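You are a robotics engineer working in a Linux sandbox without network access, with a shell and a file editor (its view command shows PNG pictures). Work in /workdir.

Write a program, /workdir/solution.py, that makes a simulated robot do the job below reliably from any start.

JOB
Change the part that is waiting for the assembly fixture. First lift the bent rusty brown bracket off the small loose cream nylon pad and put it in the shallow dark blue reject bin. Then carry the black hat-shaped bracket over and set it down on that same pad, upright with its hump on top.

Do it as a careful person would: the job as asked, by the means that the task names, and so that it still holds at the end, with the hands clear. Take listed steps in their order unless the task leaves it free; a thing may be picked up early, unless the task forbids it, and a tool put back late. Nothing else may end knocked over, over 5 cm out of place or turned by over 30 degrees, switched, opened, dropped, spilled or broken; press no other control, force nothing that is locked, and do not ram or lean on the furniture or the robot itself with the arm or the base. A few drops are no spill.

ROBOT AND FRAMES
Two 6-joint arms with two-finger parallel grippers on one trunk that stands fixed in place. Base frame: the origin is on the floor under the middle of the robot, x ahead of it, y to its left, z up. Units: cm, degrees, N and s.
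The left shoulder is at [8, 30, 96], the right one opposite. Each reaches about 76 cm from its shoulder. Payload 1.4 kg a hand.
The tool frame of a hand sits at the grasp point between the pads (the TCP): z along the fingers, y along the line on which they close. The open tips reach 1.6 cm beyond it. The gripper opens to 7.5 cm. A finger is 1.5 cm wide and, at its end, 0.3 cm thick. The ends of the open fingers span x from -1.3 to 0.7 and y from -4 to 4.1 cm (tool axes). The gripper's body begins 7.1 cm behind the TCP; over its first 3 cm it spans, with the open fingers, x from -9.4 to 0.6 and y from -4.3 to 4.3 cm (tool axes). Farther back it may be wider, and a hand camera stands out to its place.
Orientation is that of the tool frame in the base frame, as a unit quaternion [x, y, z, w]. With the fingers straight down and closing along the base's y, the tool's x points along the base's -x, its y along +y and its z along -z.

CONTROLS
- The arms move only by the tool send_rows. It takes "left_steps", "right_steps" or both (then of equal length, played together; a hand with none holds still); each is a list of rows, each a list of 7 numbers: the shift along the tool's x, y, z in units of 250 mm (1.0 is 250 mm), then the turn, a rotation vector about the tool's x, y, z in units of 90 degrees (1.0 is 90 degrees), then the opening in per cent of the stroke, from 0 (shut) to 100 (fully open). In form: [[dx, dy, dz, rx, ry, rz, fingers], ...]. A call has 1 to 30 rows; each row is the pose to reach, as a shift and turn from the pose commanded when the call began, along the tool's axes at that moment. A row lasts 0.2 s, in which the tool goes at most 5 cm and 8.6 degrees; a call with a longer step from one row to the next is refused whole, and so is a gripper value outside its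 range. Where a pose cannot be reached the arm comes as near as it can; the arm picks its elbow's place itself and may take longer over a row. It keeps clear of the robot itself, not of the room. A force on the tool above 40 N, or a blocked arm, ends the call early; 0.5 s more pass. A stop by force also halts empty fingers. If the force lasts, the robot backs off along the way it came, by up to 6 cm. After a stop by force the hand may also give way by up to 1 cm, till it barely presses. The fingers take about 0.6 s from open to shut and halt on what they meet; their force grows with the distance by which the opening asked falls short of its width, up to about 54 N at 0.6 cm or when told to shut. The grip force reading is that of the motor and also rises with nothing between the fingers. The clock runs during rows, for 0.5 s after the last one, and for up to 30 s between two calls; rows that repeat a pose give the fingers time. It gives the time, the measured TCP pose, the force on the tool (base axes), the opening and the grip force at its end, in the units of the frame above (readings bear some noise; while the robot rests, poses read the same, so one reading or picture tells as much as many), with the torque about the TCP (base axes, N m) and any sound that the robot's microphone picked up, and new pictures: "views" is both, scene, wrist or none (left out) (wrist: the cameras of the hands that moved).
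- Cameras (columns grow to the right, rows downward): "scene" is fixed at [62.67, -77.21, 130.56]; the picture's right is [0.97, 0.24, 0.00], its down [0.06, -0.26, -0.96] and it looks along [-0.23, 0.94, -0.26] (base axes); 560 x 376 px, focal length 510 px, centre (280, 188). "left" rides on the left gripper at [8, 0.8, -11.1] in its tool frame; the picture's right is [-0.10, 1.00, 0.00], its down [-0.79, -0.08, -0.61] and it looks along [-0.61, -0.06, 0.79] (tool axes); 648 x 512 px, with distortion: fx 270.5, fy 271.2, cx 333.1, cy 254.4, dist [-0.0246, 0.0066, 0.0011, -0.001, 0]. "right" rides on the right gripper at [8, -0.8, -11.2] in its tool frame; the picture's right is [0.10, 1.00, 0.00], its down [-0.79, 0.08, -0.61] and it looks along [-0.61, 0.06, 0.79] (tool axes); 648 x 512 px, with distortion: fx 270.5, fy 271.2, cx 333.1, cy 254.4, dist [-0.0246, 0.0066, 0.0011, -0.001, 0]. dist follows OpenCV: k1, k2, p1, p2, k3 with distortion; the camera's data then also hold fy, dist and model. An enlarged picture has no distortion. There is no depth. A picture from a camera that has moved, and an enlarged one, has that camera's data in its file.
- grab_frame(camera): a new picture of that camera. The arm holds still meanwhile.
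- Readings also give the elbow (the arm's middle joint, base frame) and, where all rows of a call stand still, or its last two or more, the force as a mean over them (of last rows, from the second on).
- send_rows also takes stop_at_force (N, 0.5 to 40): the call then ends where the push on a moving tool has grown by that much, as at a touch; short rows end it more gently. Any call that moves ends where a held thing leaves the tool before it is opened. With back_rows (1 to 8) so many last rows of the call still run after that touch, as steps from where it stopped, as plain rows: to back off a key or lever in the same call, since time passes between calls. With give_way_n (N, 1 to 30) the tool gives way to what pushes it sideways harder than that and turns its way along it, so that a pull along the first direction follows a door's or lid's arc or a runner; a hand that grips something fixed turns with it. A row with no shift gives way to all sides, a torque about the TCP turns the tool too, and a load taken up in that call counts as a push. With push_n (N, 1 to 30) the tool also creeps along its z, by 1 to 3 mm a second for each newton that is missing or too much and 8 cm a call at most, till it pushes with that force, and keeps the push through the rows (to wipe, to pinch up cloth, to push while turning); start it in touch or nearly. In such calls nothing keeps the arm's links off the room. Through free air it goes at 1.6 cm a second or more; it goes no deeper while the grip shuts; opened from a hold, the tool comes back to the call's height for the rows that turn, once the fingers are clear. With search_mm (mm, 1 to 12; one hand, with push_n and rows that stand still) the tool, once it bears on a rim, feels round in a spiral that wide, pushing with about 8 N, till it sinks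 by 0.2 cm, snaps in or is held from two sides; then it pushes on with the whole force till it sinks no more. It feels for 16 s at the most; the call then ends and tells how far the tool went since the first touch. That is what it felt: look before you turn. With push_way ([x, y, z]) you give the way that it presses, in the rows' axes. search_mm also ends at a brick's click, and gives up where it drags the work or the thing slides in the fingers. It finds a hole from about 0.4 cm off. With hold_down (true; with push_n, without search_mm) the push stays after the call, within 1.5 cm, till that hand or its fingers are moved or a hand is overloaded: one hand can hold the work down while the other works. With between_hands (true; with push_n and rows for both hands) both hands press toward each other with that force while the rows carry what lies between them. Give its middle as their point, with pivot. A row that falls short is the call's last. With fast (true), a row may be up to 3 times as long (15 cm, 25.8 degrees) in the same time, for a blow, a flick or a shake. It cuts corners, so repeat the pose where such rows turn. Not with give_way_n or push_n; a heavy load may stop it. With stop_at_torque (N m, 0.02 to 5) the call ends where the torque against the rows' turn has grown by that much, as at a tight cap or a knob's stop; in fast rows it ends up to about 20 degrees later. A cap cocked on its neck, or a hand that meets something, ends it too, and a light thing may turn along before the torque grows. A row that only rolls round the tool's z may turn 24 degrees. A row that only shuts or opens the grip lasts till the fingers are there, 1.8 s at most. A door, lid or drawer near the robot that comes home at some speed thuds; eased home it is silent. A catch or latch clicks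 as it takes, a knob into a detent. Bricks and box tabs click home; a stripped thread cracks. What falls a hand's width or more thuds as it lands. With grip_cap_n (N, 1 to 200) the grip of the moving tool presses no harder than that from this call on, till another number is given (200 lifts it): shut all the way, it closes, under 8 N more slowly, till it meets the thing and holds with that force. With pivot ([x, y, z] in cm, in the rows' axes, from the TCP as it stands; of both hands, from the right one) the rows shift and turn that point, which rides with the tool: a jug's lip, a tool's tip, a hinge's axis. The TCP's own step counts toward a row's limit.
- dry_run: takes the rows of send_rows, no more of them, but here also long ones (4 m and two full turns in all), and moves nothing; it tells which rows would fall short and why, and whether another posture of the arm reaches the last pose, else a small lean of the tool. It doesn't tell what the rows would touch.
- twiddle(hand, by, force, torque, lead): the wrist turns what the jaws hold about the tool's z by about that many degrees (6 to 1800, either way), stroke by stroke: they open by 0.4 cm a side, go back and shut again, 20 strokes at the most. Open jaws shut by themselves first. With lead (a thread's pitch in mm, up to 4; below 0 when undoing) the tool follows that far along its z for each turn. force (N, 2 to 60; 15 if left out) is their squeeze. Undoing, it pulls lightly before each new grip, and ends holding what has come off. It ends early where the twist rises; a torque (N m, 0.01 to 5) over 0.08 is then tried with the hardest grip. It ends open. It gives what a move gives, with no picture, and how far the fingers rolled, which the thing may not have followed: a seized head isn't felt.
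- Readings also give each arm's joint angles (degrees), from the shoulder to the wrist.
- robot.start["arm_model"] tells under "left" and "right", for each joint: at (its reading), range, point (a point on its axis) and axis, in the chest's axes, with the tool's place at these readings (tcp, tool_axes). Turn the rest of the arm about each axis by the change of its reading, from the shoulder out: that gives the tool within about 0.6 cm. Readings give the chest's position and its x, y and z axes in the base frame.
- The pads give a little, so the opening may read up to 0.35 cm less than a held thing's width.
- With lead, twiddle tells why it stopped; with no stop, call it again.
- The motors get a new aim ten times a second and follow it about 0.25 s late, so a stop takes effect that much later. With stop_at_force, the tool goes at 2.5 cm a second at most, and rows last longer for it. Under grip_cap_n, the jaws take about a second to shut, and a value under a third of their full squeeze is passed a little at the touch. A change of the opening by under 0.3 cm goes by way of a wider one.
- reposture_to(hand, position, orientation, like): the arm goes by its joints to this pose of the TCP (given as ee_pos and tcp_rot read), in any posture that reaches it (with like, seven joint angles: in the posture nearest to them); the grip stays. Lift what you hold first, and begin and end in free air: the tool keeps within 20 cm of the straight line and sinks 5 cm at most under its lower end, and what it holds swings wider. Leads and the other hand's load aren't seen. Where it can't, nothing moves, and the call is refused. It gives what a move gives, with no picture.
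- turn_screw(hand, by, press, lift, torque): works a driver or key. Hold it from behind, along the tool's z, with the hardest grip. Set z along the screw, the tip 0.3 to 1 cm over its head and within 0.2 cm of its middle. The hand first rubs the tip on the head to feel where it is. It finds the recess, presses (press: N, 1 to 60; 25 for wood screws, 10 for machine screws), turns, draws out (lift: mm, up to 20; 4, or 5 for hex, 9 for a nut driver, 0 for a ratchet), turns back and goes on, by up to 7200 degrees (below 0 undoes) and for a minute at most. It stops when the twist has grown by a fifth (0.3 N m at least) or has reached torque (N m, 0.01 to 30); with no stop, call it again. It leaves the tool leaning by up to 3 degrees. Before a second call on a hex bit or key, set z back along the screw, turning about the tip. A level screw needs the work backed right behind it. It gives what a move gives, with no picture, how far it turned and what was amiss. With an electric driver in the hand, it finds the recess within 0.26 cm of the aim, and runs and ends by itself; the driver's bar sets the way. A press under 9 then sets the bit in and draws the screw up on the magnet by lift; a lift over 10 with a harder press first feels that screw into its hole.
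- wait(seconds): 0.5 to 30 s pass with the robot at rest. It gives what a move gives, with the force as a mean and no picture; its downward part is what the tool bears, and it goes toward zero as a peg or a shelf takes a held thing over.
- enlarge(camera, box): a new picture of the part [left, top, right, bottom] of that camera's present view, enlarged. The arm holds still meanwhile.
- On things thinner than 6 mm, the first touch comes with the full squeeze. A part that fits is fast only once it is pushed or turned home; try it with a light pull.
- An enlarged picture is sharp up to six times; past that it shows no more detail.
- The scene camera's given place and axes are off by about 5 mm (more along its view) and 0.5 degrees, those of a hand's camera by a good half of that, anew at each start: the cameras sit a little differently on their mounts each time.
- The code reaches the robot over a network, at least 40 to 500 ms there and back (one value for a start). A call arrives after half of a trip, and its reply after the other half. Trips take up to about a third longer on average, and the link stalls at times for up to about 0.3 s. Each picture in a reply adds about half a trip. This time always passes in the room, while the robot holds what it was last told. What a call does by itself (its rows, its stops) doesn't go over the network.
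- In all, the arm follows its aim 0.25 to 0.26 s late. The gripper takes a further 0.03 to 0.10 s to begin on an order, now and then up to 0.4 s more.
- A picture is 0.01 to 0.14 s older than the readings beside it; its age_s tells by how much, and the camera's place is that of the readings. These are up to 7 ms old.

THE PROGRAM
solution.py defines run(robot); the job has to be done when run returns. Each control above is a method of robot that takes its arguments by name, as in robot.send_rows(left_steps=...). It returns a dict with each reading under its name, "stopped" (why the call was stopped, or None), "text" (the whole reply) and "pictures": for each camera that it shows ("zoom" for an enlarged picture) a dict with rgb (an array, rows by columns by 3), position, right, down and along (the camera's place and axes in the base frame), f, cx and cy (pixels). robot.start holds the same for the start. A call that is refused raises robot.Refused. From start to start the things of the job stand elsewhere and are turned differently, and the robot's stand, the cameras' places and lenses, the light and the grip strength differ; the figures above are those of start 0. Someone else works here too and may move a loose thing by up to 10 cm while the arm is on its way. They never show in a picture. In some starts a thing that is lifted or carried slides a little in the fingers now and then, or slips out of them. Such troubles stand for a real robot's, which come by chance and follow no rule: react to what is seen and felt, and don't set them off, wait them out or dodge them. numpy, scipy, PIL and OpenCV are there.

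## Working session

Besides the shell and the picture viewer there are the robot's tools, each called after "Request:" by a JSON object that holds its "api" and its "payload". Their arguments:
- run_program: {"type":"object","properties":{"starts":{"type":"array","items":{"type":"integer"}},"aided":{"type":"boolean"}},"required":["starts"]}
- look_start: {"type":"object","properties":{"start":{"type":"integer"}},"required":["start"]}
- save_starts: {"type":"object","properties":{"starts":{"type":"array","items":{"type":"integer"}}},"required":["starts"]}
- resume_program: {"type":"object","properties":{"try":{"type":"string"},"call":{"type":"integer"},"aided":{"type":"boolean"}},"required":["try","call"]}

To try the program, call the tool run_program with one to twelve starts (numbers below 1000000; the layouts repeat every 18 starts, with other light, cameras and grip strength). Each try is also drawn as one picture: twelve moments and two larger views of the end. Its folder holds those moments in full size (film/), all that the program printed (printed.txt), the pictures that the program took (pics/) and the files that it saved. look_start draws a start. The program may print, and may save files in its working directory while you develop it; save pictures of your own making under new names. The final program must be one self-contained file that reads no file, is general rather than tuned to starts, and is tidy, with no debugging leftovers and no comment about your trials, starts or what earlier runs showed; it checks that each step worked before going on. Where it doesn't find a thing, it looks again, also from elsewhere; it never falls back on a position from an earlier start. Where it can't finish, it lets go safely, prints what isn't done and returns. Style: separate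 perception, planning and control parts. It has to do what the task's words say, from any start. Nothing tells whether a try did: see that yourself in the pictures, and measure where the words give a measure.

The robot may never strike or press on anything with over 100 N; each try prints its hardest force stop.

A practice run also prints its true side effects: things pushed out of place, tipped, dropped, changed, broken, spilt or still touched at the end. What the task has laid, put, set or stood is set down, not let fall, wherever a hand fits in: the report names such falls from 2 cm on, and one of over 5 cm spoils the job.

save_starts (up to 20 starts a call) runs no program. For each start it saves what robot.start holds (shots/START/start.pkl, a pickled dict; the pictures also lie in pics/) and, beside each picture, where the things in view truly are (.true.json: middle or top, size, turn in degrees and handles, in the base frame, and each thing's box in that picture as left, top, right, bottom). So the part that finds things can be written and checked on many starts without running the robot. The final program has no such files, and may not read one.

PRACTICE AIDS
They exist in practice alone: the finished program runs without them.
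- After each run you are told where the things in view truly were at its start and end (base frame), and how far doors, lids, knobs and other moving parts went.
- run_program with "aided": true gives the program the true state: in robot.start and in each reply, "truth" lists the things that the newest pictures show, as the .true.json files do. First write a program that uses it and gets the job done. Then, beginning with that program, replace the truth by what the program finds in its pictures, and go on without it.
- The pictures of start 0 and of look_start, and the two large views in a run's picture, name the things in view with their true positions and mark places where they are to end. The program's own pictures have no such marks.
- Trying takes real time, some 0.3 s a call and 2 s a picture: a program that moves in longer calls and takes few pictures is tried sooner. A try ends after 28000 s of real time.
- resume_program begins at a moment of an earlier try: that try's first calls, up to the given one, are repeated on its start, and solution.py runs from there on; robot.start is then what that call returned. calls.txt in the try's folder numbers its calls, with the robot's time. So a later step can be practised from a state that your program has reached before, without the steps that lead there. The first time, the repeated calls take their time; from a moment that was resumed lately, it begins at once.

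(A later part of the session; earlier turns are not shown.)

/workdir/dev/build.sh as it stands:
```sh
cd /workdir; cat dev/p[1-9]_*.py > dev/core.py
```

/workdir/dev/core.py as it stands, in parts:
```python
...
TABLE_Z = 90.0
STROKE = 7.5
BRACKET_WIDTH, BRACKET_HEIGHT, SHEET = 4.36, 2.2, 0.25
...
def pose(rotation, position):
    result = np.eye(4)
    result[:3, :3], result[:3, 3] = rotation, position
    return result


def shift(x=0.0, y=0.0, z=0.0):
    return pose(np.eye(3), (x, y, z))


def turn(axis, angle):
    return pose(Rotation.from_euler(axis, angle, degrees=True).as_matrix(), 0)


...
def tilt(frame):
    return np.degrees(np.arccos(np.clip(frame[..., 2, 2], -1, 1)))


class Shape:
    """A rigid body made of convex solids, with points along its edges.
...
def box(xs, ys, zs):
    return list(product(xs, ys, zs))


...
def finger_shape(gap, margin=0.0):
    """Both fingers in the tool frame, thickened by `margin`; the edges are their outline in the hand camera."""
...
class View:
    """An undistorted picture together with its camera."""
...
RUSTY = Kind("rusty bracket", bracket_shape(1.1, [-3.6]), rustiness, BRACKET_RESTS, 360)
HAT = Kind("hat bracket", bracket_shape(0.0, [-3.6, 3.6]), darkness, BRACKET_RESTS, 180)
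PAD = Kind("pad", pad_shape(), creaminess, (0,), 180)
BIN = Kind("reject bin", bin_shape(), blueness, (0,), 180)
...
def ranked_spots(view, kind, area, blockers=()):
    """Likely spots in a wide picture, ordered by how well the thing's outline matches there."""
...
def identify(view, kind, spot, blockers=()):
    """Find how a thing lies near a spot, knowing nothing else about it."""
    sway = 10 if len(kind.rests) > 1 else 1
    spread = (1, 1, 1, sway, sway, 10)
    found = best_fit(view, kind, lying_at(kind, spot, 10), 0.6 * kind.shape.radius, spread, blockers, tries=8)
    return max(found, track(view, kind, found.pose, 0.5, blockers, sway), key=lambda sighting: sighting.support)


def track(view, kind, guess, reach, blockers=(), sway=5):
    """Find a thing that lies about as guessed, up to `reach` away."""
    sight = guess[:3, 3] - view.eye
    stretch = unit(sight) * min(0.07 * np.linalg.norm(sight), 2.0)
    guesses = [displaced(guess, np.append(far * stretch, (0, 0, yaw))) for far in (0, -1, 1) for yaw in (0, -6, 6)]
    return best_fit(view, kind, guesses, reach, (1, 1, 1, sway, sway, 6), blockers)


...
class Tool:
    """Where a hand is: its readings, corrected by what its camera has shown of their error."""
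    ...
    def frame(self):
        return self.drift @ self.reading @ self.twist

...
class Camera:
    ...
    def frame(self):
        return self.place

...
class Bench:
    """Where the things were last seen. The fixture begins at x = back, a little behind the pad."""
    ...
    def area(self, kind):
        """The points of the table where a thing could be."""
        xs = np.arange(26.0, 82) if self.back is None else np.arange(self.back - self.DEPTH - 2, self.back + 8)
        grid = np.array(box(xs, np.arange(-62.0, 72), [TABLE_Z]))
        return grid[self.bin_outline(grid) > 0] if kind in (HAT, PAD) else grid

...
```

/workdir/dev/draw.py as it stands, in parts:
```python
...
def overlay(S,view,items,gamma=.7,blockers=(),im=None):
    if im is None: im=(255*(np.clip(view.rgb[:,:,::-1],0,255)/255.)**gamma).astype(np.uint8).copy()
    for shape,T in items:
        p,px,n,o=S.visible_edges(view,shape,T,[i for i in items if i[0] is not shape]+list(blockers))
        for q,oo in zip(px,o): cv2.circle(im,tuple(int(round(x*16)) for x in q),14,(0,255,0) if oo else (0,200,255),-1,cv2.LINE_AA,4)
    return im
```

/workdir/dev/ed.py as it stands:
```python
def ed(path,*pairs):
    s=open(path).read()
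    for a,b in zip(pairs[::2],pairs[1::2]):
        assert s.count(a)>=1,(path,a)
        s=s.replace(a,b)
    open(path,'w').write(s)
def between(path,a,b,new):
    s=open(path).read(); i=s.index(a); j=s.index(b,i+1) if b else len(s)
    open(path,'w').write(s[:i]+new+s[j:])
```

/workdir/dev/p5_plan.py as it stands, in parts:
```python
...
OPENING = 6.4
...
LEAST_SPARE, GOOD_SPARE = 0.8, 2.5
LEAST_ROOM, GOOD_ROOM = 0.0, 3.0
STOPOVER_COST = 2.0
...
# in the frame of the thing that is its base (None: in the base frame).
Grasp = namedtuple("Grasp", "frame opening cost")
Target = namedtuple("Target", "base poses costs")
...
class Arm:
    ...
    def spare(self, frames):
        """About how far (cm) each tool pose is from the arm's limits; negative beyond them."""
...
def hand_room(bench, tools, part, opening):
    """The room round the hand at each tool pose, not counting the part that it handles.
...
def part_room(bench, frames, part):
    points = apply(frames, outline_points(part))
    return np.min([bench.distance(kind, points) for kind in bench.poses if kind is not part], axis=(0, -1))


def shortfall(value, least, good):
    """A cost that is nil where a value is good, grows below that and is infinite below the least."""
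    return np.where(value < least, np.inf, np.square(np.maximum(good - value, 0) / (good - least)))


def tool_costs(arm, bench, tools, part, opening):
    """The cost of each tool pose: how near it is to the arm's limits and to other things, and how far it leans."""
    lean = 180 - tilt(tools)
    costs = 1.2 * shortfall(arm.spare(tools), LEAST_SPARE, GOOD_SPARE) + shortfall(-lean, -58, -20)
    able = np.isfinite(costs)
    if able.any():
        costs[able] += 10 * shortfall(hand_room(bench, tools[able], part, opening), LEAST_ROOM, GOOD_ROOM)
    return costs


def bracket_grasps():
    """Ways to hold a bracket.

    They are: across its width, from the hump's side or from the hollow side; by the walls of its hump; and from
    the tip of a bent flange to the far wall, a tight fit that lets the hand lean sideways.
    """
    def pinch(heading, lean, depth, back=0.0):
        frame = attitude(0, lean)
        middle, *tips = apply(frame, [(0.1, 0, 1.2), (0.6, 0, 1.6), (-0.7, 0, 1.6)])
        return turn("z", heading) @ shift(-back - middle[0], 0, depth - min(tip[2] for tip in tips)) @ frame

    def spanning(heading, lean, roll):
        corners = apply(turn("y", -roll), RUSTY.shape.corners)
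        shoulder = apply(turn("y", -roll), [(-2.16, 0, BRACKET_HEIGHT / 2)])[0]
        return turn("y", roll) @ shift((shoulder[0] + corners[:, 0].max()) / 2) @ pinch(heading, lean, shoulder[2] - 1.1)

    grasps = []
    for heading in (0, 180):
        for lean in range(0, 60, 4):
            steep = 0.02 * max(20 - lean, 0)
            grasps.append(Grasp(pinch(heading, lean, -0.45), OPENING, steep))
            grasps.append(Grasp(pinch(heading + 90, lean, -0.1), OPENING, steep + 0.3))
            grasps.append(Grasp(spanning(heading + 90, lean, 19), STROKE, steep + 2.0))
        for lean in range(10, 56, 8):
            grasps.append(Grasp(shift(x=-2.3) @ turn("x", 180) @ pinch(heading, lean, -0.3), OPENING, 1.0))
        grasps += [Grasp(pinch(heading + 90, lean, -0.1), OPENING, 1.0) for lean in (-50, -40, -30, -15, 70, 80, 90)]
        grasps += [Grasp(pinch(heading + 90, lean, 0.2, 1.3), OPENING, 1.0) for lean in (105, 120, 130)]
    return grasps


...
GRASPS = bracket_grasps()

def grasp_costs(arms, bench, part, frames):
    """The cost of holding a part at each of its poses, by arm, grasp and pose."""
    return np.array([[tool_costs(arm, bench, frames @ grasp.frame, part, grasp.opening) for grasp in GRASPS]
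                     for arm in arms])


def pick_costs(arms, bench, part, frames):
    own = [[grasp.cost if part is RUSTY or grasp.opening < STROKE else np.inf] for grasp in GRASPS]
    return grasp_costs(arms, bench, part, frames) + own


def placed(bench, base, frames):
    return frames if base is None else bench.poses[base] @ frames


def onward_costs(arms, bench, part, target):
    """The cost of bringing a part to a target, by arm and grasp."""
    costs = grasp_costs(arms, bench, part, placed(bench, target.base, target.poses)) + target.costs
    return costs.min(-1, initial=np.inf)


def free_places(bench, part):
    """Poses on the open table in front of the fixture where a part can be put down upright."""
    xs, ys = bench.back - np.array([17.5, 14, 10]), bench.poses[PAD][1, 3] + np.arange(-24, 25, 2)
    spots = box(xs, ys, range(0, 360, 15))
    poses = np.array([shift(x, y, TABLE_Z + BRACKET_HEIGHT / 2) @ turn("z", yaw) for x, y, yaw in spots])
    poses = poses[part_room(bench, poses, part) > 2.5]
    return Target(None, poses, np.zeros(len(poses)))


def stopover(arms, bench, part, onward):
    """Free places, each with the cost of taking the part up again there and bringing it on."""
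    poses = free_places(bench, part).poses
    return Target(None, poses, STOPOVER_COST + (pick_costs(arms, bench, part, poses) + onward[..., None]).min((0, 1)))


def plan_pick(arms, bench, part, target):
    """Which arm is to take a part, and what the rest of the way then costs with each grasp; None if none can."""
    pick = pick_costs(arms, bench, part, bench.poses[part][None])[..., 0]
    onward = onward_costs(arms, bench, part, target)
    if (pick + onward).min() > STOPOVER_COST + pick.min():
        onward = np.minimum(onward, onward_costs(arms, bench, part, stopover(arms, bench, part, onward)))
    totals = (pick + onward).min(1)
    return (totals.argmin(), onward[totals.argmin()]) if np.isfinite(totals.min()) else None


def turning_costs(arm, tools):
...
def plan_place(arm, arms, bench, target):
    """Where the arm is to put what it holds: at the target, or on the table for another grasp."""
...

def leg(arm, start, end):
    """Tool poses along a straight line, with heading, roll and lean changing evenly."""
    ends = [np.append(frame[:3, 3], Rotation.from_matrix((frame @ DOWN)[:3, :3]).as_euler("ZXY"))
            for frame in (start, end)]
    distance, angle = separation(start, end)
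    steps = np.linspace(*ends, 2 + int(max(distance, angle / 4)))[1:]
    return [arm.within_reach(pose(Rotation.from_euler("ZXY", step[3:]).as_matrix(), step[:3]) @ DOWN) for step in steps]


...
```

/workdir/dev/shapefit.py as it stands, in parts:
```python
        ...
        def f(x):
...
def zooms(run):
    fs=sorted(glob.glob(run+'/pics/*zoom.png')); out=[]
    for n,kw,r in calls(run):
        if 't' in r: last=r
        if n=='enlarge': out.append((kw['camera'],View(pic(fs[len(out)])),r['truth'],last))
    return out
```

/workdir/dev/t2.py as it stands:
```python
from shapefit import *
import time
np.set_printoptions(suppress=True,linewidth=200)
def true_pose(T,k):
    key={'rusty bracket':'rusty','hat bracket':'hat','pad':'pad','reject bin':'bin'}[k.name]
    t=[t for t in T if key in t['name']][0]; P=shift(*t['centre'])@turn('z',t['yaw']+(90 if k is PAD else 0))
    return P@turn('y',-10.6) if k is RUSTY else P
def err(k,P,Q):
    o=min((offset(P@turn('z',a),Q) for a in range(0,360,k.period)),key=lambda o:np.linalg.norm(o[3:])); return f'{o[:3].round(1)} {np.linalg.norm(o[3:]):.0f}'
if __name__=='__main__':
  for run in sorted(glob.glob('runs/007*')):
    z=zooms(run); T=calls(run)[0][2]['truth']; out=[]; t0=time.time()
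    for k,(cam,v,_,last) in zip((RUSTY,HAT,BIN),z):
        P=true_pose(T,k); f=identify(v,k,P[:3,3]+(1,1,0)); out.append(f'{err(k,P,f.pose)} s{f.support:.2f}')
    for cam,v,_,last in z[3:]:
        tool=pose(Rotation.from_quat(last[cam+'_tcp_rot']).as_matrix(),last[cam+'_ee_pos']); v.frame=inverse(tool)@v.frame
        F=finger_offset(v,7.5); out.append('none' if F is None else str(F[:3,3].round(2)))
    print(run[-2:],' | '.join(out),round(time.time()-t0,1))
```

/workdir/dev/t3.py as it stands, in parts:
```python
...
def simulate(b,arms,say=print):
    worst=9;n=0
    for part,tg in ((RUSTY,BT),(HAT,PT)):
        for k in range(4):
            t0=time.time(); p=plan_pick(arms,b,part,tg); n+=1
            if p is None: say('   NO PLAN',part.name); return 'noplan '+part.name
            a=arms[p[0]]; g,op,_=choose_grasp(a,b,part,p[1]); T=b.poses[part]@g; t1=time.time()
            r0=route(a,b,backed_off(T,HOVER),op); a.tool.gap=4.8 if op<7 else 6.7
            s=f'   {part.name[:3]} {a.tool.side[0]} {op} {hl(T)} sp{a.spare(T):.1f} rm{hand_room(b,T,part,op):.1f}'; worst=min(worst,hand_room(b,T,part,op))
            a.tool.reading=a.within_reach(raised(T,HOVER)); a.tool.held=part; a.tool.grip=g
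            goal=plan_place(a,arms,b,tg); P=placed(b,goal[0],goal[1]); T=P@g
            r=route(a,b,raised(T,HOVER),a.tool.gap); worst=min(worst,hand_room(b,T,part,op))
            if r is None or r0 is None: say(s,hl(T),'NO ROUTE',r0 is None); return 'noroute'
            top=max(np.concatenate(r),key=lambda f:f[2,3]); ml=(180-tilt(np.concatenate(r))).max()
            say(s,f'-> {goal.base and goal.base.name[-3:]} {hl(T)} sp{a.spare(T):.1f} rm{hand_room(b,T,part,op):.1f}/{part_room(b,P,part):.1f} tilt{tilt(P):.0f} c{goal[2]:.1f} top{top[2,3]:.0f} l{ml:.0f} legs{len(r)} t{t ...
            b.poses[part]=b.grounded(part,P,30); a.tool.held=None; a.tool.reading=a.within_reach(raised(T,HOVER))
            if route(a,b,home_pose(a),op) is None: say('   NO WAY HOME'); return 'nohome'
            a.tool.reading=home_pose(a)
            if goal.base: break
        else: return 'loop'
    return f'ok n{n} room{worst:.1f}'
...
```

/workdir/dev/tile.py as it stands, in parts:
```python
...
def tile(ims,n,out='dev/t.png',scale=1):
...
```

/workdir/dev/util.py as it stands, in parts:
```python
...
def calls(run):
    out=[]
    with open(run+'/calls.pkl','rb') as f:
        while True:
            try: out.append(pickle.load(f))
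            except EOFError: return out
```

```bash
cd /workdir && python3 - <<'EOF'
import sys; sys.path.insert(0,'dev')
from ed import *
between('dev/p5_plan.py','def tool_costs','def bracket_grasps','''def reach_costs(arm, tools):
    """The cost of each tool pose for its nearness to the arm's limits and for how far it leans."""
    return 1.2 * shortfall(arm.spare(tools), LEAST_SPARE, GOOD_SPARE) + shortfall(tilt(tools), 122, 160)


def room_costs(bench, tools, part, opening):
    return 10 * shortfall(hand_room(bench, tools, part, opening), LEAST_ROOM, GOOD_ROOM)


def cheapest(arm, bench, tools, costs, part, opening):
    """The least total cost among tool poses with costs of their own, and the index of that pose."""
    costs, best = costs + reach_costs(arm, tools), (np.inf, 0)
    order = np.argsort(costs)
    for first in range(0, len(order), 200):
        batch = order[first:first + 200]
        if costs[batch[0]] >= best[0]:
            break
        totals = costs[batch] + room_costs(bench, tools[batch], part, opening)
        best = min(best, (totals.min(), batch[totals.argmin()]))
    return best


''')
between('dev/p5_plan.py','def grasp_costs','def leg(','''def pick_costs(arms, bench, part, frames):
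    """The cost of taking a part up at each of its poses, by arm, grasp and pose."""
    table = np.full((len(arms), len(GRASPS), len(frames)), np.inf)
    for (a, arm), (g, grasp) in product(enumerate(arms), enumerate(GRASPS)):
        if part in grasp.parts:
            tools = frames @ grasp.frame
            table[a, g] = grasp.cost + reach_costs(arm, tools)
            able = np.isfinite(table[a, g])
            if able.any():
                table[a, g, able] += room_costs(bench, tools[able], part, grasp.opening)
    return table


def placed(bench, target):
    return target.poses if target.base is None else bench.poses[target.base] @ target.poses


def onward_costs(arms, bench, part, target, picks):
    """The cost of bringing a part to a target, by arm and grasp, for those that can take it up."""
    table, frames = np.full(picks.shape[:2], np.inf), placed(bench, target)
    for a, g in np.argwhere(np.isfinite(picks).any(-1)):
        table[a, g] = cheapest(arms[a], bench, frames @ GRASPS[g].frame, target.costs, part, GRASPS[g].opening)[0]
    return table


def free_places(bench, part):
    """Poses on the open table in front of the fixture where a part can be put down upright."""
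    xs, ys = bench.back - np.array([17.5, 14, 10]), bench.poses[PAD][1, 3] + np.arange(-24, 25, 2)
    poses = np.array([shift(x, y, TABLE_Z + BRACKET_HEIGHT / 2) @ turn("z", yaw)
                      for x, y, yaw in box(xs, ys, range(0, 360, 15))])
    poses = poses[part_room(bench, poses, part) > 2.5]
    return Target(None, poses, np.zeros(len(poses)))


def stopover(arms, bench, part, target):
    """Free places, each with the cost of taking the part up again there and bringing it to a target."""
    poses = free_places(bench, part).poses
    picks = pick_costs(arms, bench, part, poses)
    onward = onward_costs(arms, bench, part, target, picks)
    return Target(None, poses, STOPOVER_COST + (picks + onward[..., None]).min((0, 1)))


def plan_pick(arms, bench, part, target):
    """Which arm is to take a part, and where it is to bring it first; None if there is no way."""
    picks = pick_costs(arms, bench, part, bench.poses[part][None])

    def option(first):
        totals = (picks[..., 0] + onward_costs(arms, bench, part, first, picks)).min(1)
        return totals.min(), totals.argmin(), first

    best = option(target)
    if best[0] > picks.min() + STOPOVER_COST:
        best = min(best, option(stopover(arms, bench, part, target)), key=lambda choice: choice[0])
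    return best[1:] if np.isfinite(best[0]) else None


def turning_costs(arm, tools):
    """A small cost for turning the hand, which keeps a choice from changing for nothing."""
    return 0.5 * np.minimum(np.linalg.norm(tools[..., :3, :3] - arm.tool.frame[:3, :3], axis=(-2, -1)), 1)


def choose_grasp(arm, bench, part, target):
    """The best grasp for bringing a part to a target; None if there is none."""
    picks = pick_costs([arm], bench, part, bench.poses[part][None])
    costs = picks[0, :, 0] + onward_costs([arm], bench, part, target, picks)[0]
    costs += turning_costs(arm, bench.poses[part] @ np.array([grasp.frame for grasp in GRASPS]))
    return GRASPS[costs.argmin()] if np.isfinite(costs.min()) else None


def release_opening(tool):
    return min(round(tool.gap + 1.5, 1), STROKE)


def choose_goal(arm, bench, target):
    """The target cut down to its best pose for what the arm holds; the cost is infinite if there is none."""
    tool = arm.tool
    tools = placed(bench, target) @ tool.grip
    cost, index = cheapest(arm, bench, tools, target.costs + turning_costs(arm, tools), tool.held, release_opening(tool))
    return Target(target.base, target.poses[index] if np.isfinite(cost) else None, cost)


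''')
ed('dev/p5_plan.py','"frame opening cost")','"frame cost opening parts", defaults=(OPENING, (RUSTY, HAT)))',
", OPENING, steep",", steep",", OPENING, 1.0",", 1.0","STROKE, steep + 2.0)","steep + 2.0, STROKE, (RUSTY,))")
ed('dev/t3.py',"g,op,_=choose","g,_,op,_=choose","goal=plan_place(a,arms,b,tg); P=placed(b,goal[0],goal[1])","goal=choose_goal(a,b,p[1]); P=placed(b,goal)")
EOF
sh dev/build.sh; python3 dev/t3.py 0 2 3 5 7 13 | grep -v hat
cat > dev/t5.py <<'EOF'
from t2 import *
ims=[]
for run in sorted(glob.glob('runs/007*')):
    C=calls(run); T=C[0][2]['truth']; st=C[0][2]; out=[]
    b=Bench()
    for k in (BIN,RUSTY,PAD,HAT): b.poses[k]=true_pose(T,k)
    b.back=b.poses[PAD][0,3]+3
    for (cam,_,_,last) in zooms(run)[3:]:
        v=View(pic(sorted(glob.glob(f'{run}/pics/*_{cam}.png'))[-1])); t=Tool(last,cam)
        body=Shape([box((-9.4,0.8),(-6.2,6.2),(-6,-10))])
        bl=[(finger_shape(7.5,.12),t.frame),(body,t.frame)]
        if cam=='left':
            P=b.poses[BIN]; f=track(v,BIN,P,3,bl); out.append(f'bin {err(BIN,P,f.pose)} s{f.support:.2f} {f.seen:.2f}')
            ims.append(overlay(S,v,[(BIN.shape,f.pose)],blockers=bl))
        else:
          for k in (HAT,RUSTY):
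            sp=ranked_spots(v,k,b.area(k),bl)
            fs=[identify(v,k,s,bl) for s in sp[:2]]
            out.append(k.name[:3]+' '+' / '.join(f'{err(k,b.poses[k],f.pose)} s{f.support:.2f} {f.seen:.1f}' for f in fs))
    print(run[-2:],' | '.join(out))
tile(ims,4,scale=.6)
EOF
python3 dev/t5.py
```

```text
10468 122
0
   rus l 6.4 [58. 15. 93.] h-0 r-11 l28 sp3.7 rm3.3 -> bin [50. 53. 93.] h65 r0 l28 sp4.5 rm3.3/4.3 tilt0 c0.5 top106 l40 legs3 t0.6/0.2
2
   rus r 6.4 [ 62. -13.  93.] h0 r-11 l40 sp1.5 rm2.5 -> bin [50.  8. 93.] h-11 r10 l40 sp2.4 rm1.4/2.9 tilt10 c4.6 top108 l56 legs3 t2.6/0.2
3
   rus r 6.4 [ 67. -17.  93.] h-0 r-11 l48 sp1.9 rm2.7 -> None [ 53. -15.  93.] h-45 r0 l48 sp5.1 rm2.3/2.8 tilt0 c7.3 top98 l51 legs2 t1.5/0.0
   rus l 6.4 [ 53. -15.  93.] h-45 r0 l48 sp1.3 rm2.3 -> bin [58. 18. 94.] h-9 r-0 l24 sp1.0 rm2.8/3.6 tilt24 c2.1 top107 l62 legs3 t1.9/0.2
5
   rus r 7.5 [52. -8. 93.] h0 r8 l32 sp7.6 rm2.6 -> bin [46. 11. 93.] h7 r9 l32 sp1.8 rm1.6/4.7 tilt10 c3.2 top106 l45 legs3 t2.1/0.1
7
   rus r 7.5 [ 57. -11.  93.] h-0 r8 l44 sp9.1 rm1.7 -> bin [48. 16. 94.] h48 r0 l44 sp1.3 rm1.0/5.7 tilt19 c7.0 top105 l54 legs3 t2.5/0.1
13
   rus r 6.4 [62. -7. 93.] h-0 r-11 l48 sp2.5 rm1.4 -> None [51.  2. 93.] h-0 r0 l48 sp7.1 rm2.3/2.6 tilt0 c3.7 top98 l50 legs2 t1.4/0.0
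   rus l 6.4 [52.  2. 93.] h-0 r0 l28 sp2.2 rm3.1 -> bin [54. 26. 93.] h-56 r0 l28 sp5.1 rm3.2/3.9 tilt0 c0.5 top108 l43 legs3 t0.2/0.1
18 hat [18.7 52.4  0.5] 12 s0.94 1.0 / [17.9 51.4  0.1] 176 s0.93 1.0 | rus [ 4.   5.5 -0.2] 10 s0.77 1.0 / [ 4.1  5.6 -0.3] 10 s0.77 1.0 | bin [-0.6  0.2 -1.8] 7 s0.88 0.79
19 hat [11.  30.6  1.6] 83 s0.91 1.0 / [-9.7 16.5  0.1] 87 s0.72 1.0 | rus [-10.1  -8.6  -1. ] 179 s0.44 1.0 / [-5.9 -9.2 -2. ] 173 s0.44 1.0 | bin [-1.2 -0.4 -0.1] 3 s0.76 0.85
20 hat [ 0.4 -0.5 -0.3] 3 s0.87 1.0 / [ 0.4 -0.5 -0.4] 3 s0.87 1.0 | rus [ 0.4 -1.2 -0.1] 2 s0.78 0.8 / [-19.4  11.4  -2.1] 27 s0.45 1.2 | bin [ 0.4 -1.2  1.5] 4 s0.73 0.80
21 hat [21.3 68.9  0.7] 100 s0.91 1.0 / [19.   6.8  0.3] 176 s0.78 1.0 | rus [-1.3  0.8 -0.6] 7 s0.80 1.0 / [-1.3  0.8 -0.6] 7 s0.80 1.0 | bin [0.4 0.5 0.3] 2 s0.72 0.79
22 hat [  1.7 -22.9   3.9] 88 s0.64 1.1 / [  7.3 -32.5   0.5] 113 s0.60 1.0 | rus [-4.2 -3.6 -1.8] 94 s0.60 0.6 | bin [-0.   0.1 -0.9] 5 s0.72 0.80
23 hat [23.9 -7.8  0.3] 174 s0.84 1.1 / [  9.4 -14.3   2.4] 117 s0.99 0.2 | rus [-0.6 -3.   0.7] 59 s0.93 0.4 | bin [-0.2 -1.5  0.6] 4 s0.76 0.73
24 hat [ 0.6 -0.3  0. ] 4 s0.84 1.0 / [27.8  7.3  2.3] 62 s0.88 1.0 | rus [ 3.6 -1.4  0.5] 42 s0.75 0.2 | bin [ 0.4 -0.9  0.5] 3 s0.73 0.78
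25 hat [17.4 68.8  1.9] 97 s0.97 1.0 / [14.5 10.1  1.6] 15 s0.83 1.0 | rus [-1.9 -0.8 -2.3] 9 s0.77 0.7 / [ 9.9 44.7  1. ] 122 s0.77 1.0 | bin [ 0.7 -0.2  1.2] 4 s0.88 0.81
26 hat [16.7 25.   2.5] 117 s0.89 0.6 / [21.7  2.5  1.8] 65 s0.89 1.0 | rus [0.3 0.7 0.3] 4 s0.70 0.8 / [0.3 0.7 0.3] 3 s0.70 0.8 | bin [-0.4  0.9 -0.5] 4 s0.77 0.80
27 hat [0.8 1.5 0.1] 22 s0.98 1.0 / [0.8 1.5 0. ] 22 s0.98 1.0 | rus [2.1 3.5 0.1] 8 s0.76 0.7 / [ 2.6  3.9 -0.2] 9 s0.76 0.7 | bin [-0.  -3.1  2.7] 9 s0.52 0.77
28 hat [ 24.1 -18.8   0.9] 176 s0.81 1.1 / [ 0.4 -0.4 -0.1] 4 s0.88 1.0 | rus [ 0.9 -1.1 -0.3] 4 s0.69 1.0 / [ 1.  -1.1 -0.3] 4 s0.69 1.0 | bin [ 1.3 -0.9  1. ] 3 s0.77 0.84
30 hat [ 1.3  0.6 -1.4] 4 s0.95 1.0 / [25.  26.2 -0.1] 105 s0.81 1.0 | rus [-0.3  1.3 -1.5] 3 s0.83 1.0 / [-0.3  1.3 -1.5] 3 s0.83 1.0 | bin [-0.1 -0.1 -0.7] 3 s0.77 0.87
```

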